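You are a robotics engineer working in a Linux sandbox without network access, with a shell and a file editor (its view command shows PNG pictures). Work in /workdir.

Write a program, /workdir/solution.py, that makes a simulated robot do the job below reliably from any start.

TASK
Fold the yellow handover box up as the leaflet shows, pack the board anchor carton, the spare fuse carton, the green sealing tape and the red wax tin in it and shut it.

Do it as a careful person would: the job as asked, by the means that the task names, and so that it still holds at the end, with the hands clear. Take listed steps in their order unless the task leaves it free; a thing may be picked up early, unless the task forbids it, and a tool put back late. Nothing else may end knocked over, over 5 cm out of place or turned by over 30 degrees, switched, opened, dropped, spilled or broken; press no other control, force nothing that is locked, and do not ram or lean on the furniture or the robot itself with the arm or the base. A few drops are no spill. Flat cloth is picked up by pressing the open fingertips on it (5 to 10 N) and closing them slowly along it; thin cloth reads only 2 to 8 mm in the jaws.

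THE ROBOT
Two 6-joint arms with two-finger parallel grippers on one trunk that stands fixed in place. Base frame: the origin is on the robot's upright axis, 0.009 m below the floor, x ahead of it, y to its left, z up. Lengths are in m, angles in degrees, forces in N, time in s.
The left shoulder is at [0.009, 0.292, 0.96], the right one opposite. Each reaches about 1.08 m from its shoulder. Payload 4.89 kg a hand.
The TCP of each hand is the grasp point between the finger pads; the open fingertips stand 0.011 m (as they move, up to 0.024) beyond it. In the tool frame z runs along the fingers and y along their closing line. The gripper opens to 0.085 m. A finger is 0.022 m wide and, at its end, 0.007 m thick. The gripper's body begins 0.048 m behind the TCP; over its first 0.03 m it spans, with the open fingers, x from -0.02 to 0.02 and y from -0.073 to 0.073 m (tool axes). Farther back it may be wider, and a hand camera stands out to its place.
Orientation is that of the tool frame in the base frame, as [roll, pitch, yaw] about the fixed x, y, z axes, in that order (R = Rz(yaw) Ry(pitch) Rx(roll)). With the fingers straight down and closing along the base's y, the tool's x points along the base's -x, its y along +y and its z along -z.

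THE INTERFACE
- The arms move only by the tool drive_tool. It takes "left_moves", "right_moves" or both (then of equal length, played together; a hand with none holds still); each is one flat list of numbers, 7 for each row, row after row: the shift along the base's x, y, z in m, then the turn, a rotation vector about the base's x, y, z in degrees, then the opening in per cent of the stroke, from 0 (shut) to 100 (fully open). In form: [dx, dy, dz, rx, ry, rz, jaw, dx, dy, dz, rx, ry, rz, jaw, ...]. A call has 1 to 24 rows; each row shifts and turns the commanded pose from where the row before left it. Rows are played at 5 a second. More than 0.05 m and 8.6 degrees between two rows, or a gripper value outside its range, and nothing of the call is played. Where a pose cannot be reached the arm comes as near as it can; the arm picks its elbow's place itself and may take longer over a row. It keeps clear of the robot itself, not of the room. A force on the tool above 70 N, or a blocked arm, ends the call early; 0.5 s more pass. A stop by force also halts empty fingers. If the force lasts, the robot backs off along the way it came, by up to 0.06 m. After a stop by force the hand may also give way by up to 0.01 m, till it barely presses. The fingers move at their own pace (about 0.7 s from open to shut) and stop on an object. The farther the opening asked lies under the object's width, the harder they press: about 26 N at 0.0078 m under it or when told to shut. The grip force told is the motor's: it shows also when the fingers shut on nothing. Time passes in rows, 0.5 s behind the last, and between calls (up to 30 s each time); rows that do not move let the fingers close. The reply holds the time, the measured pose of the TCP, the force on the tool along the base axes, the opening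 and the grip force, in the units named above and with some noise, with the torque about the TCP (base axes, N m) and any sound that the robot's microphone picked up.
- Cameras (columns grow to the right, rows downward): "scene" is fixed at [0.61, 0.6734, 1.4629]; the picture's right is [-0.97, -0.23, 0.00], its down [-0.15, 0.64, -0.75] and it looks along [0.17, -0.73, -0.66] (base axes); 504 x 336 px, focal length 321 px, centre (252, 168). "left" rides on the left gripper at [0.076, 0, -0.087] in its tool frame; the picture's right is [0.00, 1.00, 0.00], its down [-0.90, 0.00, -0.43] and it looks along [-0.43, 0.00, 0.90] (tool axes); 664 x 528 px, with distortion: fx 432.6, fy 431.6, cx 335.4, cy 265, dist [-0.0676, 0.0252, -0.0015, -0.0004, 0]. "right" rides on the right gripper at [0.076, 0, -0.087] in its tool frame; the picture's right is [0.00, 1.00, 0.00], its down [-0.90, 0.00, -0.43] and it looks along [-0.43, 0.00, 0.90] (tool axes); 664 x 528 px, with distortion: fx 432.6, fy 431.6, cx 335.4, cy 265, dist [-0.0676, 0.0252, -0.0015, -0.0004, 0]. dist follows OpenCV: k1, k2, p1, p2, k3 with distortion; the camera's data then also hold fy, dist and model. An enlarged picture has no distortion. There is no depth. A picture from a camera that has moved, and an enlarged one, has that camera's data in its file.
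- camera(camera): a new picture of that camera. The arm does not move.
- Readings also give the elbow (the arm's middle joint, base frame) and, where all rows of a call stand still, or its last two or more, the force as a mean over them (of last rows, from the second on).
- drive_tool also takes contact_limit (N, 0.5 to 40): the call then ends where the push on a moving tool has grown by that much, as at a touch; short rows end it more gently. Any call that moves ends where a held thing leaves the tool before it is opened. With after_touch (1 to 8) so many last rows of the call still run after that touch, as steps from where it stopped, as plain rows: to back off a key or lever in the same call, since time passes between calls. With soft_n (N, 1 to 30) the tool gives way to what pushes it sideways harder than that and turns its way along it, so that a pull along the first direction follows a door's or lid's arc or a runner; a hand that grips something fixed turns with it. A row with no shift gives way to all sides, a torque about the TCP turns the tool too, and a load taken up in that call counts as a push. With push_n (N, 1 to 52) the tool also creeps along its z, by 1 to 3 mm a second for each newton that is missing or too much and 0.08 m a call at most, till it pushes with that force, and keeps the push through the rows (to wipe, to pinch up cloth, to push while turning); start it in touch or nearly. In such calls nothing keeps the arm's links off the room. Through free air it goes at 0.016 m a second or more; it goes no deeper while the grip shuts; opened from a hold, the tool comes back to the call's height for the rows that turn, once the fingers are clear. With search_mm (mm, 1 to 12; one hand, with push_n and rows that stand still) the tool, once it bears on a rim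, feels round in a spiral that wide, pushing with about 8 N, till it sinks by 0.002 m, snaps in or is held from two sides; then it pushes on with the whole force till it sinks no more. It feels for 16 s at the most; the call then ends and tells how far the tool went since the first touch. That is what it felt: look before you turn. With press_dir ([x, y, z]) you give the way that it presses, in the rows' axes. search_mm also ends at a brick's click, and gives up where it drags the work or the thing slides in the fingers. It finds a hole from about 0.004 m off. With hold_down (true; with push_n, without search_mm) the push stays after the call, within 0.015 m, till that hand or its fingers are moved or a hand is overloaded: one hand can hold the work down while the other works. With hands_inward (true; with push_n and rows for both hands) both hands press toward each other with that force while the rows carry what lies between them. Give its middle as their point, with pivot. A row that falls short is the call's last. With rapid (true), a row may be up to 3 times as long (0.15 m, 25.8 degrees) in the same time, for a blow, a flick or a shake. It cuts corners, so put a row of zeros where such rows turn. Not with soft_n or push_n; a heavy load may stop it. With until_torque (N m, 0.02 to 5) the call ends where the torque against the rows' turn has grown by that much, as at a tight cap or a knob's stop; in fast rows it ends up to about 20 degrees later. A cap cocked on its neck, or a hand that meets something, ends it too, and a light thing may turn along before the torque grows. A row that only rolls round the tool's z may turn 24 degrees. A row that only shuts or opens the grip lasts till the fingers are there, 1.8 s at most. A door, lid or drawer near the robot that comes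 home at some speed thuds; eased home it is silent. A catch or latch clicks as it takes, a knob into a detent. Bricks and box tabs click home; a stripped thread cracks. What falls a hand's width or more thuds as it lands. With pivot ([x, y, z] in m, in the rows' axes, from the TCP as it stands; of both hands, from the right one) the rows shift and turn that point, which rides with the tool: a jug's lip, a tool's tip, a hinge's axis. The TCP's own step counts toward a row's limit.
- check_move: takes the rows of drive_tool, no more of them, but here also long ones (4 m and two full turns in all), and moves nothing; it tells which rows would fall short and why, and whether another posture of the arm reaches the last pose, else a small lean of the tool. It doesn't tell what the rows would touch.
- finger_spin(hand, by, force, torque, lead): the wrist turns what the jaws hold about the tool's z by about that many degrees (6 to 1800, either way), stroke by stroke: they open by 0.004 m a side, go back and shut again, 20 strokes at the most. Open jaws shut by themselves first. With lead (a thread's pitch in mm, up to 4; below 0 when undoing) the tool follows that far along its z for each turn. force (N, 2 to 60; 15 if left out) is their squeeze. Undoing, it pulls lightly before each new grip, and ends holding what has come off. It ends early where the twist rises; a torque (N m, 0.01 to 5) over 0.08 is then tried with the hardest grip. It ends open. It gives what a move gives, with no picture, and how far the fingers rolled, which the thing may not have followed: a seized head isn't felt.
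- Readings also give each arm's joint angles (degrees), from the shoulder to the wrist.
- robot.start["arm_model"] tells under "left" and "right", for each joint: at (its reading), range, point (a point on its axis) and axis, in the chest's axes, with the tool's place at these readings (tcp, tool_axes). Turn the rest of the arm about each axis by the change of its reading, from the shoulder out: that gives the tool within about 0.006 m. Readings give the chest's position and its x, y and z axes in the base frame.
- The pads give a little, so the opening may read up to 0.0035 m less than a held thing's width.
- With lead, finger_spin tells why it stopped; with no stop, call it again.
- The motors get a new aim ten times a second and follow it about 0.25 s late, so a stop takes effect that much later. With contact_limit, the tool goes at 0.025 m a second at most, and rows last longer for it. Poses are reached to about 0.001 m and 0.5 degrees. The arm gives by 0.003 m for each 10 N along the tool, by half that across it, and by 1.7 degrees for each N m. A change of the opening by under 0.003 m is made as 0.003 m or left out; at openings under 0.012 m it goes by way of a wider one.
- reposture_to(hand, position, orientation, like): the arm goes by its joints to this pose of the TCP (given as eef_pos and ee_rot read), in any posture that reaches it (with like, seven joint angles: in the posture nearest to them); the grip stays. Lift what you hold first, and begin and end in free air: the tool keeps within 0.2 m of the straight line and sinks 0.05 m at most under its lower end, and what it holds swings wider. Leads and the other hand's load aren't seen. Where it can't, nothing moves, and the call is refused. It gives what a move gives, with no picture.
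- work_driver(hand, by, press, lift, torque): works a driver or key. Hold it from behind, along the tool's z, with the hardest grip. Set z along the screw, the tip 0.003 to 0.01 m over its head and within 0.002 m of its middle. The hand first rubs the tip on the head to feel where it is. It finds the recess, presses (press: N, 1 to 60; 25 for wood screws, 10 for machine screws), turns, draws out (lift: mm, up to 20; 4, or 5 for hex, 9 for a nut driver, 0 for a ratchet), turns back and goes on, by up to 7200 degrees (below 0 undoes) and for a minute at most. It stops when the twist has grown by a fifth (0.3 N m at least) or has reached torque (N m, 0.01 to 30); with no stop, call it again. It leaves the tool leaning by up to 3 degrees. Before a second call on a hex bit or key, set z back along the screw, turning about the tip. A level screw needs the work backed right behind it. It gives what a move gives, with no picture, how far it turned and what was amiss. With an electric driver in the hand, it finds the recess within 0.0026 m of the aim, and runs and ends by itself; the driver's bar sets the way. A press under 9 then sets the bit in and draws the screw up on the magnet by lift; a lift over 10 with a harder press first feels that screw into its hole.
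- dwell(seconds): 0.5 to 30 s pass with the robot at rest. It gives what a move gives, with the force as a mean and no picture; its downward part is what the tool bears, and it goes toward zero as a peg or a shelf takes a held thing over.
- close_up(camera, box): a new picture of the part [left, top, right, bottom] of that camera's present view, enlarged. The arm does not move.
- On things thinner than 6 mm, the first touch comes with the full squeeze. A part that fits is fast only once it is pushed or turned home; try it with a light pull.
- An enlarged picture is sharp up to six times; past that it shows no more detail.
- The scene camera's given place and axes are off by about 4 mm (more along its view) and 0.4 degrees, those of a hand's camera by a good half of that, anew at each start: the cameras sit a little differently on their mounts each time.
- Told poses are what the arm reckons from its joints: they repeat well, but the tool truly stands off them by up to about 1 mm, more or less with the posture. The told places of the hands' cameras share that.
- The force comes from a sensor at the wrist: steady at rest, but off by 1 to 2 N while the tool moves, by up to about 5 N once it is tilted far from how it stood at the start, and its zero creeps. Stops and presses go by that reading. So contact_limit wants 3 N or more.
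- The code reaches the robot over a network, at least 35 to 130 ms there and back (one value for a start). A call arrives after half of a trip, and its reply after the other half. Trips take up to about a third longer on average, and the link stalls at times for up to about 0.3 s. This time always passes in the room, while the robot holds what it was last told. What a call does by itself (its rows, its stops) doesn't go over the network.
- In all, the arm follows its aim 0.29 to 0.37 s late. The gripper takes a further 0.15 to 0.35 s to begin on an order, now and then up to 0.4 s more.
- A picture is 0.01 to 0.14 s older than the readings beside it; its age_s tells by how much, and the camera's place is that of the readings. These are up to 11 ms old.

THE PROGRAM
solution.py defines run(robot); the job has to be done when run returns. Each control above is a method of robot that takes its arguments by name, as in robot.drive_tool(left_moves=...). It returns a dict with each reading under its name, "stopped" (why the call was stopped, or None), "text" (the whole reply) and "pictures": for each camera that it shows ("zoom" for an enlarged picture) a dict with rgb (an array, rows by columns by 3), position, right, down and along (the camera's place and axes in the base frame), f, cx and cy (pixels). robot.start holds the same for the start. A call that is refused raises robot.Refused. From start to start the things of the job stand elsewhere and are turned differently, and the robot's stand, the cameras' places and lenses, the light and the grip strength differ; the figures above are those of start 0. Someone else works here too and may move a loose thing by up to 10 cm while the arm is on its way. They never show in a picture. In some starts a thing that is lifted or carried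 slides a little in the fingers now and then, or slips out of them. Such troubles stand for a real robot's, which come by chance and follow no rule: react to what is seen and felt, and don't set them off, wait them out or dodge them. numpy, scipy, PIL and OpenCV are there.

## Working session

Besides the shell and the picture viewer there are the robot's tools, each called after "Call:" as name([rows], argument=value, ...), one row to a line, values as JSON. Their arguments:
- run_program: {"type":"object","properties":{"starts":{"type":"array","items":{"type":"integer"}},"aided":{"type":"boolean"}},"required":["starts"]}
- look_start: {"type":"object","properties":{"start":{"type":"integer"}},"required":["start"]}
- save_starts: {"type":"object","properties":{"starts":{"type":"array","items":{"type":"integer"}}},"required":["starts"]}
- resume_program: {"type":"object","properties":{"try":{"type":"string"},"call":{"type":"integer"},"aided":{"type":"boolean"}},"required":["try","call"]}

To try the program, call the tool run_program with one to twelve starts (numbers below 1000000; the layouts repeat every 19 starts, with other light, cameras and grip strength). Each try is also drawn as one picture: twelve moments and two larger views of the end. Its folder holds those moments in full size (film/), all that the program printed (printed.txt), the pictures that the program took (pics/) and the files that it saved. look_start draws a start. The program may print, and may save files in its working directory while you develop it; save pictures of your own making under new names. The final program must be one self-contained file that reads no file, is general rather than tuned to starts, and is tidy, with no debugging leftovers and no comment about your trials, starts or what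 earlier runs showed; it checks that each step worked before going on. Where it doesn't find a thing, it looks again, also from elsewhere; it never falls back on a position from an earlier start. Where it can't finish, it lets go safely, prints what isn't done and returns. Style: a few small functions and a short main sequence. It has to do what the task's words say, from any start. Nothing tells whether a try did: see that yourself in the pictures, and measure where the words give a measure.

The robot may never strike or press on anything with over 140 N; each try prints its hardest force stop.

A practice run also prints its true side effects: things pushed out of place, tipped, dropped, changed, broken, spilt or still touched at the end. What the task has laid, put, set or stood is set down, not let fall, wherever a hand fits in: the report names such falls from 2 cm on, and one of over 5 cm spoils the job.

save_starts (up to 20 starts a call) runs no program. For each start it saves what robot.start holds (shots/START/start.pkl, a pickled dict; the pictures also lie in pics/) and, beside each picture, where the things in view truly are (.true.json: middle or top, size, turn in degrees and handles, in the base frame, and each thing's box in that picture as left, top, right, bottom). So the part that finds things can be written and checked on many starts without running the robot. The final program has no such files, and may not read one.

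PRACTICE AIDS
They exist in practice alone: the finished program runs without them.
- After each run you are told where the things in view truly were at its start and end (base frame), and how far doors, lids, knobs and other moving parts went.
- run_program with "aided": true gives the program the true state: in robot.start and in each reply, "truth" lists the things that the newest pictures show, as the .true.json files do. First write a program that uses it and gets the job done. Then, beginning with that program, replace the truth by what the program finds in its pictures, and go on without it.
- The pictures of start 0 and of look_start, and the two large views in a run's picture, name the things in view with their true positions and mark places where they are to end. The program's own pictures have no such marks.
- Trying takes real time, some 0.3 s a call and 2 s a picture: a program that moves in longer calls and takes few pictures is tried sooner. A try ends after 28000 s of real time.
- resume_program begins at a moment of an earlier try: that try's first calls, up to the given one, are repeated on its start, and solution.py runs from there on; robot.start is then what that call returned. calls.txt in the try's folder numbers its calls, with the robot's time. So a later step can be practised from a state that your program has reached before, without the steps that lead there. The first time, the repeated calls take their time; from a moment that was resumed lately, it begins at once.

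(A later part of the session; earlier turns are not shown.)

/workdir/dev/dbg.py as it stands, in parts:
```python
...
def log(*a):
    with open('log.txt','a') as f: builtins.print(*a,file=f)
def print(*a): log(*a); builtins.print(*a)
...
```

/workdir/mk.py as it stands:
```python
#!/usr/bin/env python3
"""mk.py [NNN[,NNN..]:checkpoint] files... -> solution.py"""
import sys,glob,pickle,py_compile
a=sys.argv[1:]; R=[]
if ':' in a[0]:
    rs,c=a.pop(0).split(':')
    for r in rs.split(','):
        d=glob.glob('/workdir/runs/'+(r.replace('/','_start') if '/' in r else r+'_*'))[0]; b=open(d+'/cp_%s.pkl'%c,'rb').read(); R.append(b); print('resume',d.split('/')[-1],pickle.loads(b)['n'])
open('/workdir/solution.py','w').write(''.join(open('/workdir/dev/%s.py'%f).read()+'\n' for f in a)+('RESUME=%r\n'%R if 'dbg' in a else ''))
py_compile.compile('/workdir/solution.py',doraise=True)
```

View /workdir/tmp/v.png

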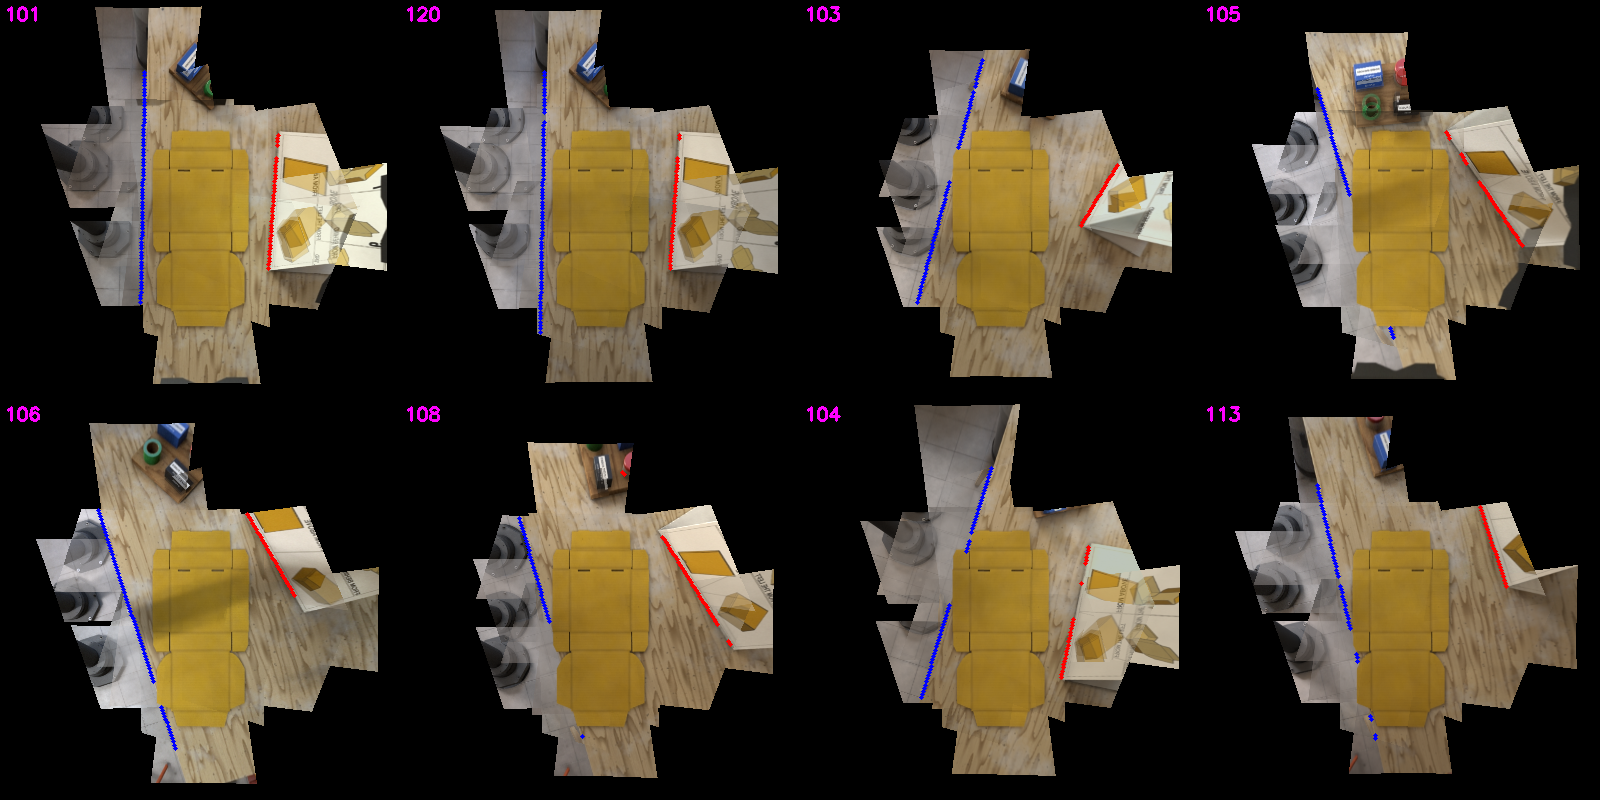

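```bash
cd /workdir && ./mk.py $(cat parts) dbg y5
```

```text
(no output)
```

Call:
run_program(starts=[112,119,104,105,107,103], aided=true)

```text
start 112: the program ran to its end; ended at 1699 s after 1012 calls; force stops 0; side effects: none; picture: runs/064_start112/film.png
truly, at the start (base frame, m): yellow handover box middle [0.81, 0.142, 0.742], turned -11.0 degrees; board anchor carton middle [0.966, -0.266, 0.763], turned -5.0 degrees; yellow handover box inside top [0.81, 0.144, 0.744], turned -11.0 degrees; spare fuse carton middle [0.863, -0.348, 0.763], turned 1.0 degrees; green sealing tape middle [0.963, -0.352, 0.762], turned -2.0 degrees; red wax tin middle [0.866, -0.262, 0.763], turned -2.0 degrees; yellow handover box left side middle [0.694, 0.164, 0.742], turned to 0.0 degrees (shut 90.0, open 0.0); yellow handover box left back ear middle [0.718, 0.285, 0.742], turned to 0.0 degrees (shut 90.0, open 0.0); yellow handover box left front ear middle [0.671, 0.044, 0.742], turned to -0.0 degrees (shut 90.0, open 0.0); yellow handover box back wall middle [0.834, 0.263, 0.742], turned to -0.0 degrees (shut 90.0, open 0.0); yellow handover box front wall middle [0.787, 0.021, 0.742], turned to -0.0 degrees (shut 90.0, open 0.0); yellow handover box wall top middle [0.781, -0.008, 0.742], turned to -0.0 degrees (shut 90.0, open 0.0); yellow handover box left lid wing middle [0.751, 0.403, 0.742], turned to 0.0 degrees (shut 90.0, open 0.0); yellow handover box inner wall middle [0.775, -0.037, 0.742], turned to -0.0 degrees (shut 90.0, open 0.0); yellow handover box right side middle [0.926, 0.119, 0.742], turned to 0.0 degrees (shut 90.0, open 0.0); yellow handover box lid middle [0.856, 0.379, 0.742], turned to 0.0 degrees (shut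 90.0, open 0.0)
truly, at the end (base frame, m): yellow handover box wall top middle [0.716, 0.004, 0.795], turned to 92.9 degrees (shut 90.0, open 0.0); yellow handover box front wall middle [0.715, 0.001, 0.769], turned to 89.5 degrees (shut 90.0, open 0.0); yellow handover box inner wall middle [0.716, 0.007, 0.769], turned to 87.5 degrees (shut 90.0, open 0.0); yellow handover box lid flap middle [0.718, 0.012, 0.771], turned to 85.5 degrees (shut 90.0, open 0.0); yellow handover box left side middle [0.653, 0.119, 0.769], turned to 89.6 degrees (shut 90.0, open 0.0); yellow handover box left lid wing middle [0.661, 0.121, 0.773], turned to 96.5 degrees (shut 90.0, open 0.0)
truly, parts that move: yellow handover box left side turns from 90 (shut) to 0 (open) degrees: 0 at the start, 0 to 160.4 on the way, 89.6 at the end; yellow handover box left back ear turns from 90 (shut) to 0 (open) degrees: 0 at the start, -76.5 to 140.1 on the way, 89.5 at the end; yellow handover box left front ear turns from 90 (shut) to 0 (open) degrees: -0 at the start, -76.5 to 139.7 on the way, 89.6 at the end; yellow handover box back wall turns from 90 (shut) to 0 (open) degrees: -0 at the start, -0 to 90.5 on the way, 87.7 at the end; yellow handover box front wall turns from 90 (shut) to 0 (open) degrees: -0 at the start, -0 to 90.5 on the way, 89.5 at the end; yellow handover box wall top turns from 90 (shut) to 0 (open) degrees: -0 at the start, -0 to 97.8 on the way, 92.9 at the end; yellow handover box left lid wing turns from 90 (shut) to 0 (open) degrees: 0 at the start, 0 to 167.4 on the way, 96.5 at the end; yellow handover box inner wall turns from 90 (shut) to 0 (open) degrees: -0 at the start, -5 to 109.1 on the way, 87.5 at the end
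DONE

start 119: the program ran to its end; ended at 1729 s after 1045 calls; force stops 0; side effects: none; picture: runs/064_start119/film.png
truly, at the start (base frame, m): yellow handover box middle [0.765, 0.382, 0.738], turned 29.0 degrees; board anchor carton middle [0.862, -0.098, 0.759], turned 8.0 degrees; yellow handover box inside top [0.764, 0.384, 0.739], turned 29.0 degrees; spare fuse carton middle [0.78, -0.201, 0.758], turned 14.0 degrees; green sealing tape middle [0.878, -0.183, 0.758], turned 11.0 degrees; red wax tin middle [0.764, -0.116, 0.758], turned 11.0 degrees; yellow handover box left back ear middle [0.603, 0.432, 0.738], turned to 0.0 degrees (shut 90.0, open 0.0); yellow handover box left side middle [0.662, 0.325, 0.738], turned to 0.0 degrees (shut 90.0, open 0.0); yellow handover box left lid wing middle [0.552, 0.544, 0.738], turned to 0.0 degrees (shut 90.0, open 0.0); yellow handover box back wall middle [0.705, 0.49, 0.738], turned to -0.0 degrees (shut 90.0, open 0.0); yellow handover box left front ear middle [0.722, 0.218, 0.738], turned to -0.0 degrees (shut 90.0, open 0.0); yellow handover box lid middle [0.648, 0.593, 0.738], turned to 0.0 degrees (shut 90.0, open 0.0); yellow handover box front wall middle [0.825, 0.275, 0.738], turned to -0.0 degrees (shut 90.0, open 0.0); yellow handover box wall top middle [0.84, 0.248, 0.738], turned to -0.0 degrees (shut 90.0, open 0.0); spares board middle [0.821, -0.15, 0.742], turned 11.0 degrees; yellow handover box right back ear middle [0.809, 0.547, 0.738], turned to 0.0 degrees (shut 90.0, open 0.0)
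truly, at the end (base frame, m): yellow handover box middle [0.718, 0.167, 0.738], turned 22.0 degrees; spares board middle [0.821, -0.15, 0.742], turned 11.0 degrees; yellow handover box wall top middle [0.752, 0.08, 0.79], turned to 94.0 degrees (shut 90.0, open 0.0); yellow handover box front wall middle [0.754, 0.077, 0.764], turned to 89.5 degrees (shut 90.0, open 0.0); yellow handover box inner wall middle [0.751, 0.083, 0.764], turned to 86.5 degrees (shut 90.0, open 0.0); yellow handover box lid flap middle [0.75, 0.087, 0.766], turned to 85.4 degrees (shut 90.0, open 0.0); yellow handover box left side middle [0.633, 0.133, 0.764], turned to 89.7 degrees (shut 90.0, open 0.0); yellow handover box left lid wing middle [0.638, 0.139, 0.769], turned to 97.1 degrees (shut 90.0, open 0.0); yellow handover box left back ear middle [0.625, 0.23, 0.764], turned to 89.5 degrees (shut 90.0, open 0.0)
truly, parts that move: yellow handover box left back ear turns from 90 (shut) to 0 (open) degrees: 0 at the start, -76.7 to 140.2 on the way, 89.5 at the end; yellow handover box left side turns from 90 (shut) to 0 (open) degrees: 0 at the start, 0 to 160.5 on the way, 89.7 at the end; yellow handover box left lid wing turns from 90 (shut) to 0 (open) degrees: 0 at the start, -0.3 to 168.3 on the way, 97.1 at the end; yellow handover box back wall turns from 90 (shut) to 0 (open) degrees: -0 at the start, -0.2 to 88.7 on the way, 87.6 at the end; yellow handover box left front ear turns from 90 (shut) to 0 (open) degrees: -0 at the start, -76.7 to 140 on the way, 89.6 at the end; yellow handover box lid turns from 90 (shut) to 0 (open) degrees: 0 at the start, 0 to 93.1 on the way, 93.1 at the end; yellow handover box front wall turns from 90 (shut) to 0 (open) degrees: -0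 at the start, -0.8 to 90.5 on the way, 89.5 at the end; yellow handover box wall top turns from 90 (shut) to 0 (open) degrees: -0 at the start, -0.2 to 98.3 on the way, 94 at the end
DONE

start 104: the program ran to its end; ended at 1619 s after 1040 calls; force stops 0; side effects: none; picture: runs/064_start104/film.png
truly, at the start (base frame, m): yellow handover box middle [0.735, 0.305, 0.738], turned -16.0 degrees; board anchor carton middle [0.78, -0.022, 0.759], turned 57.0 degrees; yellow handover box inside top [0.735, 0.306, 0.739], turned -16.0 degrees; spare fuse carton middle [0.806, -0.152, 0.758], turned 63.0 degrees; green sealing tape middle [0.855, -0.065, 0.758], turned 60.0 degrees; red wax tin middle [0.731, -0.109, 0.758], turned 60.0 degrees; yellow handover box left side middle [0.621, 0.337, 0.738], turned to 0.0 degrees (shut 90.0, open 0.0); yellow handover box left front ear middle [0.587, 0.22, 0.738], turned to -0.0 degrees (shut 90.0, open 0.0); yellow handover box left back ear middle [0.655, 0.455, 0.738], turned to 0.0 degrees (shut 90.0, open 0.0); yellow handover box front wall middle [0.701, 0.186, 0.738], turned to -0.0 degrees (shut 90.0, open 0.0); yellow handover box back wall middle [0.769, 0.423, 0.738], turned to -0.0 degrees (shut 90.0, open 0.0); yellow handover box wall top middle [0.692, 0.157, 0.738], turned to -0.0 degrees (shut 90.0, open 0.0); yellow handover box inner wall middle [0.684, 0.129, 0.738], turned to 0.0 degrees (shut 90.0, open 0.0); spares board middle [0.793, -0.087, 0.742], turned 60.0 degrees; yellow handover box right side middle [0.848, 0.272, 0.738], turned to 0.0 degrees (shut 90.0, open 0.0); yellow handover box right front ear middle [0.814, 0.154, 0.738], turned to -0.0 degrees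 (shut 90.0, open 0.0)
truly, at the end (base frame, m): yellow handover box wall top middle [0.639, 0.076, 0.791], turned to 93.2 degrees (shut 90.0, open 0.0); yellow handover box front wall middle [0.638, 0.073, 0.764], turned to 89.5 degrees (shut 90.0, open 0.0); yellow handover box inner wall middle [0.64, 0.079, 0.764], turned to 87.2 degrees (shut 90.0, open 0.0); yellow handover box lid flap middle [0.642, 0.084, 0.764], turned to 84.7 degrees (shut 90.0, open 0.0); yellow handover box left side middle [0.585, 0.196, 0.764], turned to 89.6 degrees (shut 90.0, open 0.0); yellow handover box left lid wing middle [0.593, 0.197, 0.767], turned to 96.2 degrees (shut 90.0, open 0.0)
truly, parts that move: yellow handover box left side turns from 90 (shut) to 0 (open) degrees: 0 at the start, 0 to 160.7 on the way, 89.6 at the end; yellow handover box left front ear turns from 90 (shut) to 0 (open) degrees: -0 at the start, -77.5 to 140.6 on the way, 89.6 at the end; yellow handover box left back ear turns from 90 (shut) to 0 (open) degrees: 0 at the start, -77.5 to 139.7 on the way, 89.5 at the end; yellow handover box front wall turns from 90 (shut) to 0 (open) degrees: -0 at the start, -0.2 to 90.6 on the way, 89.5 at the end; yellow handover box back wall turns from 90 (shut) to 0 (open) degrees: -0 at the start, -1.1 to 90.4 on the way, 88.5 at the end; yellow handover box wall top turns from 90 (shut) to 0 (open) degrees: -0 at the start, -0.2 to 98 on the way, 93.2 at the end; yellow handover box inner wall turns from 90 (shut) to 0 (open) degrees: 0 at the start, -5.6 to 108.7 on the way, 87.2 at the end; yellow handover box right side turns from 90 (shut) to 0 (open) degrees: 0 at the start, 0 to 159 on the way, 89.4 at the end
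DONE

start 105: the program ran to its end; ended at 1676 s after 1066 calls; force stops 0; side effects: none; picture: runs/064_start105/film.png
truly, at the start (base frame, m): yellow handover box middle [0.832, 0.186, 0.744], turned 10.0 degrees; board anchor carton middle [0.796, -0.177, 0.765], turned -179.0 degrees; yellow handover box inside top [0.832, 0.187, 0.746], turned 10.0 degrees; spare fuse carton middle [0.889, -0.084, 0.765], turned -173.0 degrees; green sealing tape middle [0.79, -0.092, 0.764], turned -176.0 degrees; red wax tin middle [0.896, -0.17, 0.765], turned -176.0 degrees; yellow handover box left back ear middle [0.694, 0.285, 0.744], turned to 0.0 degrees (shut 90.0, open 0.0); yellow handover box left side middle [0.716, 0.165, 0.744], turned to 0.0 degrees (shut 90.0, open 0.0); yellow handover box left lid wing middle [0.683, 0.408, 0.744], turned to 0.0 degrees (shut 90.0, open 0.0); yellow handover box back wall middle [0.81, 0.307, 0.744], turned to -0.0 degrees (shut 90.0, open 0.0); yellow handover box left front ear middle [0.738, 0.044, 0.744], turned to -0.0 degrees (shut 90.0, open 0.0); spares board middle [0.843, -0.131, 0.749], turned -176.0 degrees; yellow handover box lid middle [0.79, 0.423, 0.744], turned to -0.0 degrees (shut 90.0, open 0.0); yellow handover box front wall middle [0.854, 0.064, 0.744], turned to -0.0 degrees (shut 90.0, open 0.0); yellow handover box lid flap middle [0.769, 0.535, 0.744], turned to 0.0 degrees (shut 90.0, open 0.0); yellow handover box wall top middle [0.86, 0.035, 0.744], turned to -0.0 degrees (shut 90.0, open 0.0)
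truly, at the end (base frame, m): yellow handover box wall top middle [0.792, 0.007, 0.797], turned to 93.6 degrees (shut 90.0, open 0.0); spares board middle [0.843, -0.131, 0.749], turned -176.0 degrees; yellow handover box front wall middle [0.792, 0.004, 0.771], turned to 89.5 degrees (shut 90.0, open 0.0); yellow handover box inner wall middle [0.792, 0.011, 0.771], turned to 86.8 degrees (shut 90.0, open 0.0); yellow handover box lid flap middle [0.791, 0.015, 0.773], turned to 85.4 degrees (shut 90.0, open 0.0); yellow handover box left side middle [0.694, 0.094, 0.771], turned to 89.7 degrees (shut 90.0, open 0.0); yellow handover box left lid wing middle [0.7, 0.098, 0.775], turned to 96.0 degrees (shut 90.0, open 0.0)
truly, parts that move: yellow handover box left back ear turns from 90 (shut) to 0 (open) degrees: 0 at the start, -78 to 139.9 on the way, 89.6 at the end; yellow handover box left side turns from 90 (shut) to 0 (open) degrees: 0 at the start, -0.1 to 160.9 on the way, 89.7 at the end; yellow handover box left lid wing turns from 90 (shut) to 0 (open) degrees: 0 at the start, -4 to 166.9 on the way, 96 at the end; yellow handover box back wall turns from 90 (shut) to 0 (open) degrees: -0 at the start, -1 to 90.4 on the way, 87.7 at the end; yellow handover box left front ear turns from 90 (shut) to 0 (open) degrees: -0 at the start, -78 to 141.1 on the way, 89.6 at the end; yellow handover box lid turns from 90 (shut) to 0 (open) degrees: -0 at the start, -0 to 93.1 on the way, 93.1 at the end; yellow handover box front wall turns from 90 (shut) to 0 (open) degrees: -0 at the start, -0.4 to 90.5 on the way, 89.5 at the end; yellow handover box lid flap turns from 90 (shut) to 0 (open) degrees: 0 at the start, -2.4 to 108.7 on the way, 85.4 at the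 end
DONE

start 107: the program ran to its end; ended at 1684 s after 1075 calls; force stops 0; side effects: none; picture: runs/064_start107/film.png
truly, at the start (base frame, m): yellow handover box middle [0.778, 0.253, 0.753], turned 24.0 degrees; board anchor carton middle [0.797, -0.259, 0.774], turned -129.0 degrees; yellow handover box inside top [0.777, 0.255, 0.754], turned 24.0 degrees; spare fuse carton middle [0.787, -0.127, 0.773], turned -123.0 degrees; green sealing tape middle [0.728, -0.208, 0.773], turned -126.0 degrees; red wax tin middle [0.856, -0.178, 0.773], turned -126.0 degrees; yellow handover box left back ear middle [0.62, 0.317, 0.753], turned to 0.0 degrees (shut 90.0, open 0.0); yellow handover box back wall middle [0.727, 0.366, 0.753], turned to -0.0 degrees (shut 90.0, open 0.0); yellow handover box left side middle [0.67, 0.205, 0.753], turned to 0.0 degrees (shut 90.0, open 0.0); yellow handover box left lid wing middle [0.579, 0.432, 0.753], turned to 0.0 degrees (shut 90.0, open 0.0); yellow handover box lid middle [0.679, 0.473, 0.753], turned to -0.0 degrees (shut 90.0, open 0.0); yellow handover box right back ear middle [0.835, 0.414, 0.753], turned to 0.0 degrees (shut 90.0, open 0.0); yellow handover box right side middle [0.885, 0.302, 0.753], turned to -0.0 degrees (shut 90.0, open 0.0); yellow handover box left front ear middle [0.72, 0.093, 0.753], turned to -0.0 degrees (shut 90.0, open 0.0); yellow handover box front wall middle [0.828, 0.141, 0.753], turned to -0.0 degrees (shut 90.0, open 0.0); yellow handover box right lid wing middle [0.776, 0.521, 0.753], turned to 0.0 degrees (shut 90.0, open 0.0)
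truly, at the end (base frame, m): yellow handover box middle [0.775, 0.099, 0.753], turned 17.0 degrees; board anchor carton middle [0.754, 0.063, 0.765], turned -163.0 degrees; red wax tin middle [0.729, 0.108, 0.764], turned -110.0 degrees; spares board middle [0.792, -0.193, 0.757], turned -126.0 degrees; yellow handover box left front ear middle [0.743, -0.009, 0.78], turned to 89.6 degrees (shut 90.0, open 0.0); yellow handover box lid flap middle [0.797, 0.03, 0.822], turned to 53.4 degrees (shut 90.0, open 0.0); yellow handover box wall top middle [0.803, 0.01, 0.806], turned to 90.6 degrees (shut 90.0, open 0.0); yellow handover box front wall middle [0.804, 0.007, 0.779], turned to 89.5 degrees (shut 90.0, open 0.0); yellow handover box left side middle [0.687, 0.072, 0.779], turned to 89.2 degrees (shut 90.0, open 0.0); yellow handover box left lid wing middle [0.691, 0.099, 0.799], turned to 109.6 degrees (shut 90.0, open 0.0)
truly, parts that move: yellow handover box left back ear turns from 90 (shut) to 0 (open) degrees: 0 at the start, -77.3 to 172 on the way, 172 at the end; yellow handover box back wall turns from 90 (shut) to 0 (open) degrees: -0 at the start, -1 to 90.1 on the way, 60.7 at the end; yellow handover box left side turns from 90 (shut) to 0 (open) degrees: 0 at the start, 0 to 160.7 on the way, 89.2 at the end; yellow handover box left lid wing turns from 90 (shut) to 0 (open) degrees: 0 at the start, -0.1 to 168 on the way, 109.6 at the end; yellow handover box lid turns from 90 (shut) to 0 (open) degrees: -0 at the start, -0 to 107.4 on the way, 107.4 at the end; yellow handover box right back ear turns from 90 (shut) to 0 (open) degrees: 0 at the start, -73.1 to 172 on the way, 172 at the end; yellow handover box right side turns from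 90 (shut) to 0 (open) degrees: -0 at the start, -0 to 159.4 on the way, 89.2 at the end; yellow handover box left front ear turns from 90 (shut) to 0 (open) degrees: -0 at the start, -77.3 to 139.7 on the way, 89.6 at the end
FAILED shut_lid Failed('the lid does not stay shut')

start 103: the program ran to its end; ended at 1720 s after 1064 calls; force stops 0; side effects: none; picture: runs/064_start103/film.png
truly, at the start (base frame, m): yellow handover box middle [0.783, 0.084, 0.745], turned -18.0 degrees; board anchor carton middle [0.732, -0.256, 0.766], turned 96.0 degrees; yellow handover box inside top [0.783, 0.085, 0.746], turned -18.0 degrees; spare fuse carton middle [0.832, -0.341, 0.765], turned 102.0 degrees; green sealing tape middle [0.817, -0.243, 0.765], turned 99.0 degrees; red wax tin middle [0.747, -0.354, 0.765], turned 99.0 degrees; yellow handover box left side middle [0.67, 0.12, 0.745], turned to 0.0 degrees (shut 90.0, open 0.0); yellow handover box left front ear middle [0.633, 0.003, 0.745], turned to -0.0 degrees (shut 90.0, open 0.0); yellow handover box left back ear middle [0.708, 0.237, 0.745], turned to 0.0 degrees (shut 90.0, open 0.0); spares board middle [0.782, -0.298, 0.749], turned 99.0 degrees; yellow handover box front wall middle [0.745, -0.034, 0.745], turned to -0.0 degrees (shut 90.0, open 0.0); yellow handover box wall top middle [0.736, -0.062, 0.745], turned to -0.0 degrees (shut 90.0, open 0.0); yellow handover box inner wall middle [0.727, -0.09, 0.745], turned to -0.0 degrees (shut 90.0, open 0.0); yellow handover box back wall middle [0.821, 0.201, 0.745], turned to -0.0 degrees (shut 90.0, open 0.0); yellow handover box left lid wing middle [0.755, 0.35, 0.745], turned to 0.0 degrees (shut 90.0, open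 0.0); yellow handover box right side middle [0.895, 0.048, 0.745], turned to 0.0 degrees (shut 90.0, open 0.0)
truly, at the end (base frame, m): yellow handover box middle [0.73, 0.072, 0.745], turned -22.0 degrees; yellow handover box wall top middle [0.696, -0.015, 0.797], turned to 93.1 degrees (shut 90.0, open 0.0); yellow handover box front wall middle [0.694, -0.018, 0.771], turned to 89.5 degrees (shut 90.0, open 0.0); yellow handover box inner wall middle [0.697, -0.012, 0.771], turned to 87.3 degrees (shut 90.0, open 0.0); yellow handover box lid flap middle [0.699, -0.008, 0.773], turned to 85.5 degrees (shut 90.0, open 0.0); yellow handover box left side middle [0.645, 0.105, 0.771], turned to 89.6 degrees (shut 90.0, open 0.0); yellow handover box left lid wing middle [0.652, 0.107, 0.776], turned to 94.4 degrees (shut 90.0, open 0.0)
truly, parts that move: yellow handover box left side turns from 90 (shut) to 0 (open) degrees: 0 at the start, 0 to 160.2 on the way, 89.6 at the end; yellow handover box left front ear turns from 90 (shut) to 0 (open) degrees: -0 at the start, -75.9 to 139.8 on the way, 89.6 at the end; yellow handover box left back ear turns from 90 (shut) to 0 (open) degrees: 0 at the start, -75.9 to 139.7 on the way, 89.5 at the end; yellow handover box front wall turns from 90 (shut) to 0 (open) degrees: -0 at the start, -0 to 90.5 on the way, 89.5 at the end; yellow handover box wall top turns from 90 (shut) to 0 (open) degrees: -0 at the start, -0 to 97.6 on the way, 93.1 at the end; yellow handover box inner wall turns from 90 (shut) to 0 (open) degrees: -0 at the start, -5.1 to 108.8 on the way, 87.3 at the end; yellow handover box back wall turns from 90 (shut) to 0 (open) degrees: -0 at the start, -0 to 88.6 on the way, 88.2 at the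 end; yellow handover box left lid wing turns from 90 (shut) to 0 (open) degrees: 0 at the start, 0 to 164.1 on the way, 94.4 at the end
DONE
```

```bash
cd /workdir && grep -n "lbe=\|rbe=" runs/064_start107/log.txt | grep -v FIT | cut -c1-200 | tail -30; grep -n checkpoint runs/064_start107/log.txt
```

```text
83:147 L 16.7,44.6,23.0 g86.8/4 F 10.0,0.6,21.4 | -2.1,1.2,0.5 y0.8 t0 rbe=-27 rfe=-27 rs=147 
84:148 wait FL 5.3,-0.1,12.5 FR -2.8,0.2,41.6 rbe=-73 rfe=-73 rs=159 
85:149 L 109.3,45.5,80.9 g85.1/0 F 0.6,-0.1,-0.2 | -2.1,1.2,0.5 y0.8 t0 rbe=-39 rfe=-39 rs=91 
101:169 L -13.9,44.0,22.7 g86.1/2 F -14.1,1.5,27.4 | 0.5,0.6,0.5 y-0.2 t0 lbe=-41 lfe=-41 ls=152 
102:170 wait FL -8.7,0.4,16.7 FR 3.2,1.8,41.9 lbe=-77 lfe=-77 ls=161 
103:171 L -110.4,44.9,80.2 g85.1/0 F 0.1,-0.5,0.0 | 0.7,0.5,0.5 y-0.2 t0 lbe=-42 lfe=-42 ls=92 
112:187 L 95.0,133.6,27.9 g2.9/36 F -2.4,1.0,0.6 | -0.5,1.1,0.5 y-0.1 t0 rbe=-0 rs=82 
113:188 L 69.3,63.1,31.0 g3.2/37 F -2.5,2.2,1.8 | -0.3,1.0,0.5 y-0.2 t0 rbe=140 
115:190 L 52.5,99.2,29.0 g3.2/37 F -1.6,0.5,1.8 | -0.4,0.8,0.5 y-0.4 t0 rbe=82 rs=89 
116:191 L 53.6,99.5,29.9 g24.9/0 F 0.2,-0.9,0.2 | -0.4,0.8,0.5 y-0.4 t0 rbe=81 
119:195 L -94.1,133.3,26.9 g2.9/37 F -1.3,-1.4,1.0 | -0.4,0.8,0.5 y-0.4 t0 lbe=0 ls=83 
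120:196 L -69.4,64.7,29.8 g2.9/36 F -2.8,3.6,0.6 | -0.4,0.8,0.5 y-0.4 t0 lbe=140 
122:198 L -52.8,99.6,27.9 g2.9/37 F -3.9,0.8,-1.0 | -0.4,0.8,0.5 y-0.4 t0 lbe=82 ls=89 
123:199 L -52.4,99.8,28.7 g24.9/0 F -0.1,-1.1,-0.2 | -0.4,0.8,0.5 y-0.4 t0 lbe=81 
327:497 L -0.2,20.7,244.6 g2.9/37 F 2.0,1.7,-4.5 | -0.3,0.9,0.5 y-0.1 t0 bw=90 iw=92 ls=89 lf=-2 rbe=90 rs=89 wt=87 
329:499 L -0.3,259.1,196.0 g3.2/37 F 0.2,0.2,1.1 | -0.5,0.6,0.5 y0.1 t0 l=29 lf=-1 rbe=83 
332:502 L -0.4,296.7,251.7 g50.3/0 F 0.3,-0.2,0.0 | -0.5,0.6,0.5 y0.1 t0 lbe=83 
347:534 R 12.3,132.4,10.2 g85.1/0 F 0.7,0.2,3.5 | -0.0,4.0,20.5 y-0.1 t12 bw=12 lbe=81 l=7 rbe=81 
445:674 L 0.5,75.5,250.2 g2.9/36 F -1.8,-0.3,-5.6 | 0.3,1.5,0.5 y-0.1 t0 iw=97 l=23 lf=28 rbe=88 wt=82 
447:676 L 0.7,180.4,222.5 g2.9/37 F 0.1,-0.8,2.3 | 0.3,1.5,0.5 y-0.1 t0 l=43 lf=49 rbe=83 
449:678 L 1.2,179.5,224.5 g50.3/0 F 0.1,-0.9,1.4 | 0.3,1.5,0.5 y-0.1 t0 l=41 rbe=81 
578:888 L 0.6,108.2,77.0 g55.3/4 F 1.2,5.7,9.9 | 0.0,1.4,0.5 y0.3 t0 bw=54 lbe=121 l=67 rbe=122 wax@-41,37,13 t0 
579:889 L 1.3,82.2,67.7 g54.3/1 F 3.6,2.7,3.4 | 0.0,1.4,0.5 y0.3 t0 bw=84 lbe=166 l=58 rbe=165 wax@-44,23,13 t0 fuse@30,29,13 t0 
582:893 L 0.6,77.7,61.2 g52.1/0 F 1.5,1.0,3.4 | -0.2,0.7,0.5 y0.5 t0 bw=87 lbe=170 l=70 rbe=169 
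585:896 R 0.1,-81.7,68.3 g0.0/34 F -0.0,-2.7,3.1 | 0.2,0.7,0.5 y0.3 t0 bw=83 lbe=172 l=87 lf=91 rbe=172 
669:1046 R -0.3,-125.1,103.5 g0.0/32 F -1.7,1.4,0.9 | -1.2,-15.7,0.5 y-0.8 t0 bw=67 lbe=171 l=95 lf=61 rbe=171 rlw=103 fuse@26,11,13 t0 sealing@38,-44,13 t0 
670:1047 L 1.5,74.8,55.5 g48.1/2 F 2.0,-1.1,9.1 | -1.2,-15.7,0.5 y-0.8 t0 bw=62 lbe=172 llw=109 l=106 lf=53 rbe=172 rlw=109 
24:== checkpoint survey 47 t=74
53:== checkpoint place_blank 106 t=144
110:== checkpoint raise_sides 184 t=280
177:== checkpoint turn_ears_in 293 t=468
227:== checkpoint raise_front 356 t=575
244:== checkpoint roll_front 372 t=614
265:== checkpoint lock_front 395 t=658
294:== checkpoint place_tray 454 t=730
345:== checkpoint raise_back 531 t=858
359:== checkpoint pin_lid 552 t=889
426:== checkpoint fold_wings 647 t=1056
464:== checkpoint crease_lid 708 t=1154
558:== checkpoint pack 850 t=1356
```

View /workdir/runs/064_start107/film.png

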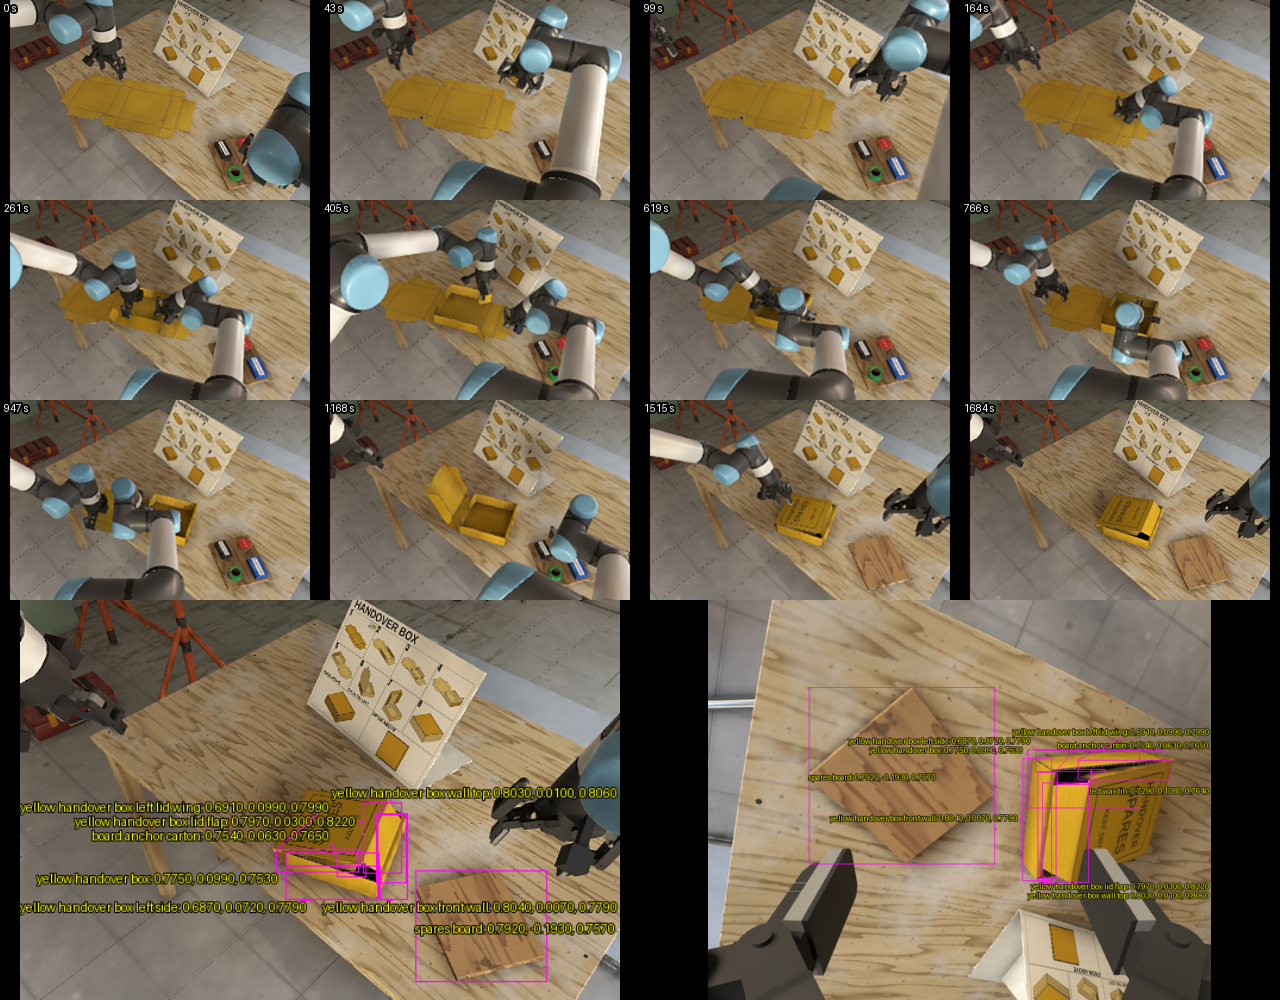

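```bash
cd /workdir && sed -n 559,600p runs/064_start107/log.txt | cut -c1-190; python3 - <<'E'
import glob,re
for d in sorted(glob.glob('runs/064_*')+glob.glob('runs/051_*')+glob.glob('runs/049_*')):
    L=open(d+'/log.txt').read().split('\n')
    st={}; on=False; out=[]; fitl=''
    for l in L:
        if 'checkpoint pack' in l: on=True
        if ' FIT ' in l:
            if on and not out: fitl=' '.join(re.findall(r' ((?:bw|l)=\S+)',l))
            continue
        for k,v in re.findall(r' (\w+)=(-?\d+)',l): st[k]=int(v)
        m=re.match(r'\d+ L (\S+) g([\d.]+)',l)
        if on and m and 45<float(m[2])<60 and len(out)<5: out.append('%s/%s e%s,%s'%(st.get('bw'),st.get('l'),st.get('lbe'),st.get('rbe')))
    print(d[5:].replace('_start','/'),fitl,'|',' | '.join(out))
E
```

```text
852 L -220.6,199.8,300.0 g85.1/0 F 1.1,-0.9,0.4 | -0.9,1.5,0.5 y0.7 t0  
854 R -69.7,-206.6,229.2 g85.1/0 F -0.1,0.3,0.1 | -0.8,1.4,0.5 y0.6 t0  
858 FIT 0.93 768.4,121.6,750.8 17.9 err 0.1,-0.8,-0.5 y-0.1 fw=90/90 wt=88/82 iw=92/97 bw=17/20 l=41/38 lf=50/49 rs=89/89 rlw=97/97 rbe=81/81 rfe=90/90 ls=89/89 llw=97/98 lbe=81/81 lfe=90/90
860 L -220.3,250.5,349.6 g85.1/0 F 1.0,-1.2,0.0 | -0.9,1.5,0.5 y0.7 t0  
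862 R -119.8,-257.7,279.5 g85.1/0 F -0.0,0.5,0.1 | -0.8,1.4,0.5 y0.6 t0  
866 FIT 0.98 768.7,121.2,750.8 17.7 err 0.2,-1.3,-0.5 y-0.3 fw=90/90 wt=88/82 iw=92/97 bw=17/20 l=41/38 lf=45/49 rs=89/89 rlw=97/97 rbe=81/81 rfe=90/90 ls=89/89 llw=97/98 lbe=81/81 lfe=90/90
868 L -219.8,299.4,399.1 g85.1/0 F 1.4,-1.3,0.3 | -0.8,1.4,0.5 y0.6 t0  
870 R -170.5,-307.2,328.9 g85.1/0 F 0.1,0.2,0.0 | -0.8,1.4,0.5 y0.6 t0  
874 FIT 0.99 768.4,120.7,750.8 17.7 err -0.2,-1.7,-0.5 y-0.3 fw=90/90 wt=88/82 iw=92/97 bw=18/20 l=40/38 lf=46/49 rs=89/89 rlw=97/97 rbe=81/81 rfe=90/90 ls=89/89 llw=97/98 lbe=81/81 lfe=90/9
876 R -0.2,-91.0,72.0 g0.0/34 F -0.5,0.1,0.7 | 0.2,1.8,0.5 y0.5 t0  
877 R -0.3,-91.0,57.9 g0.0/34 F -1.0,0.2,3.5 | 0.2,1.8,0.5 y0.5 t0  
878 R -0.3,-91.4,57.0 g0.0/34 F -1.7,0.1,8.4 | 0.2,1.8,0.5 y0.5 t0  
879 R -0.2,-91.3,56.5 g0.0/34 F -3.7,-0.4,18.3 | 0.2,1.8,0.5 y0.5 t0  
880 R -0.1,-91.3,56.6 g0.0/33 F -3.1,0.6,25.1 | 0.2,1.8,0.5 y0.5 t0  
881 R -0.1,-91.4,56.5 g0.0/34 F 0.1,1.9,25.5 | 0.2,1.8,0.5 y0.5 t0  
882 R -0.1,-91.5,56.5 g0.0/34 F 1.0,1.9,24.0 | 0.2,1.8,0.5 y0.5 t0  
884 L -170.7,336.5,299.4 g85.1/0 F 0.8,-0.1,-0.1 | 0.2,1.8,0.5 y0.5 t0  
886 L 0.4,280.4,104.6 g52.8/0 F 1.1,0.7,1.0 | 0.2,1.7,0.5 y0.3 t0  
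887 L 0.1,220.7,34.3 g52.8/0 F 1.3,0.9,0.8 | 0.1,1.7,0.5 y0.5 t0  
888 L 0.6,108.2,77.0 g55.3/4 F 1.2,5.7,9.9 | 0.0,1.4,0.5 y0.3 t0 bw=54 lbe=121 l=67 rbe=122 wax@-41,37,13 t0 
889 L 1.3,82.2,67.7 g54.3/1 F 3.6,2.7,3.4 | 0.0,1.4,0.5 y0.3 t0 bw=84 lbe=166 l=58 rbe=165 wax@-44,23,13 t0 fuse@30,29,13 t0 
890 R -0.3,-162.0,77.3 g0.0/34 F -1.0,0.5,0.7 | 0.0,1.4,0.5 y0.3 t0 llw=103 rlw=105 
892 R 0.1,-111.9,164.7 g0.0/33 F -0.5,0.3,0.5 | -0.0,1.2,0.5 y0.4 t0  
893 L 0.6,77.7,61.2 g52.1/0 F 1.5,1.0,3.4 | -0.2,0.7,0.5 y0.5 t0 bw=87 lbe=170 l=70 rbe=169 
894 R -0.4,-94.3,128.7 g0.0/34 F -1.0,0.4,1.1 | -0.2,0.8,0.5 y0.3 t0  
895 R 0.0,-73.9,108.0 g0.0/33 F -1.8,-4.3,2.5 | 0.2,0.7,0.5 y0.3 t0 bw=84 l=72 lf=93 
896 R 0.1,-81.7,68.3 g0.0/34 F -0.0,-2.7,3.1 | 0.2,0.7,0.5 y0.3 t0 bw=83 lbe=172 l=87 lf=91 rbe=172 
897 L 1.1,75.8,57.5 g50.3/0 F 0.8,2.6,6.7 | 0.0,1.4,0.5 y0.3 t0 l=87 lf=88 
898 R -0.5,-130.5,102.3 g0.0/34 F -1.0,0.9,0.4 | 0.0,1.4,0.5 y0.3 t0 llw=106 lf=86 rlw=106 
899 L 0.9,73.6,57.3 g49.2/3 F -0.2,-2.6,14.1 | 0.0,1.4,0.5 y0.3 t0 bw=81 llw=112 l=92 lf=84 rlw=111 
900 wait FL -0.1,-0.5,13.8 FR -1.5,1.3,0.5 bw=80 llw=113 l=94 lf=82 rlw=113 
901 L 0.6,80.8,69.1 g47.1/0 F 1.2,-1.1,0.3 | 0.0,1.4,0.5 y0.3 t0  !! stopped in row 4 (left hand): the held thing left the tool; the commanded pose is now the measured one
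902 L -0.0,194.0,148.9 g47.1/0 F 1.5,-0.8,0.2 | 0.0,1.4,0.5 y0.3 t0  
904 L -220.3,199.7,299.4 g85.1/0 F 1.7,-0.9,0.3 | 0.0,1.1,0.5 y0.3 t0  
906 R -70.0,-207.4,229.4 g84.7/0 F -0.9,0.2,-0.3 | 0.0,1.1,0.5 y0.3 t0  
910 FIT 0.99 768.2,121.8,750.8 18.1 err 0.2,0.1,-0.5 y0.1 fw=90/90 wt=90/82 iw=90/97 bw=83/80 l=92/94 lf=90/82 rs=90/89 rlw=90/113 rbe=90/172 rfe=90/90 ls=90/89 llw=90/113 lbe=90/172 lfe=90/
912 L -220.3,250.2,349.8 g85.1/0 F 1.4,-1.2,0.6 | 0.0,1.1,0.5 y0.3 t0  
914 R -119.6,-256.9,278.8 g84.7/0 F -0.2,0.2,-0.3 | 0.0,1.1,0.5 y0.3 t0  
918 FIT 1.00 768.3,121.1,750.8 18.1 err 0.1,-0.7,-0.5 y0.1 fw=90/90 wt=90/82 iw=90/97 bw=82/80 l=93/94 lf=90/82 rs=90/89 rlw=90/113 rbe=90/172 rfe=90/90 ls=90/89 llw=90/113 lbe=90/172 lfe=90
920 L -220.5,299.8,400.0 g85.1/0 F 1.3,-1.3,1.2 | 0.0,1.1,0.5 y0.3 t0  
922 R -170.2,-307.1,329.1 g84.7/0 F -0.6,0.2,0.0 | 0.0,1.1,0.5 y0.3 t0  
926 FIT 0.99 768.6,120.1,750.8 18.1 err 0.0,-1.7,-0.5 y0.1 fw=90/90 wt=90/82 iw=90/97 bw=81/80 l=93/94 lf=90/82 rs=90/89 rlw=90/113 rbe=90/172 rfe=90/90 ls=90/89 llw=90/113 lbe=90/172 lfe=90
049/1 bw=29/30 l=39/37 | 30/38 e84,83 | 30/38 e84,83 | 78/56 e89,90 | 88/51 e89,90 | 85/70 e89,90
049/12  | 
049/13 bw=31/32 l=40/39 | 32/39 e84,84 | 32/39 e84,84 | 82/55 e89,89 | 87/51 e89,89 | 86/69 e89,89
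049/14  | 
049/15 bw=26/28 l=42/39 | 28/39 e83,82 | 28/39 e83,82 | 82/55 e89,89 | 89/52 e89,89 | 85/70 e89,89
049/16 bw=28/29 l=40/38 | 29/38 e83,83 | 29/38 e83,83 | 82/55 e89,89 | 88/51 e89,89 | 86/70 e89,89
049/17 bw=27/29 l=41/38 | 29/38 e83,83 | 29/38 e83,83 | 77/56 e89,90 | 87/51 e89,90 | 85/69 e89,89
049/18 bw=29/30 l=40/38 | 30/38 e84,83 | 30/38 e84,83 | 80/57 e89,89 | 85/55 e89,89 | 86/71 e89,89
049/2 bw=21/24 l=40/37 | 23/37 e84,81 | 23/37 e84,81 | 80/57 e89,92 | 86/53 e89,89 | 87/69 e89,89
049/4 bw=17/19 l=40/38 | 19/38 e83,81 | 19/38 e83,81 | 65/57 e90,90 | 89/51 e90,90 | 85/68 e89,89
049/5 bw=36/37 l=36/34 | 37/34 e84,85 | 37/34 e84,85 | 79/56 e89,89 | 87/52 e89,89 | 90/64 e90,90
049/7 bw=27/27 l=39/39 | 27/39 e84,82 | 27/39 e84,82 | 78/56 e89,91 | 88/52 e90,90 | 85/69 e90,90
051/22 bw=19/22 l=36/33 | 22/33 e83,81 | 22/33 e83,81 | 70/55 e88,88 | 87/50 e89,89 | 88/65 e89,89
051/24 bw=14/14 l=37/36 | 14/36 e82,81 | 14/36 e82,81 | 62/60 e96,96 | 85/55 e89,89 | 89/66 e89,89
051/28 bw=17/20 l=40/37 | 21/37 e82,81 | 21/37 e82,81 | 63/59 e89,89 | 87/55 e89,89 | 90/64 e90,90
051/31 bw=22/24 l=35/32 | 24/32 e83,81 | 24/32 e83,81 | 70/50 e88,88 | 87/50 e89,89 | 89/65 e89,89
051/33 bw=28/29 l=37/36 | 29/36 e83,83 | 29/36 e83,83 | 82/56 e89,89 | 88/52 e89,89 | 85/71 e89,89
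051/35 bw=17/20 l=41/38 | 20/38 e82,81 | 20/38 e82,81 | 63/58 e89,89 | 87/54 e89,89 | 89/65 e89,89
064/103 bw=20/21 l=35/33 | 22/33 e83,81 | 22/33 e83,81 | 69/56 e88,88 | 88/50 e89,89 | 86/69 e89,89
064/104 bw=21/24 l=39/35 | 24/35 e81,81 | 24/35 e81,81 | 77/56 e89,93 | 88/50 e90,90 | 86/69 e90,90
064/105 bw=26/27 l=37/36 | 28/36 e82,83 | 27/36 e82,83 | 85/52 e89,89 | 90/49 e90,90 | 87/68 e90,90
064/107 bw=18/20 l=40/38 | 20/38 e81,81 | 20/38 e81,81 | 54/67 e121,122 | 84/58 e166,165 | 87/70 e170,169
064/112 bw=20/22 l=39/38 | 22/38 e80,82 | 22/38 e80,82 | 62/61 e114,115 | 88/56 e90,90 | 88/68 e90,90
064/119 bw=17/21 l=42/38 | 22/38 e82,81 | 22/38 e82,81 | 64/58 e90,90 | 89/50 e90,90 | 85/71 e90,90
```

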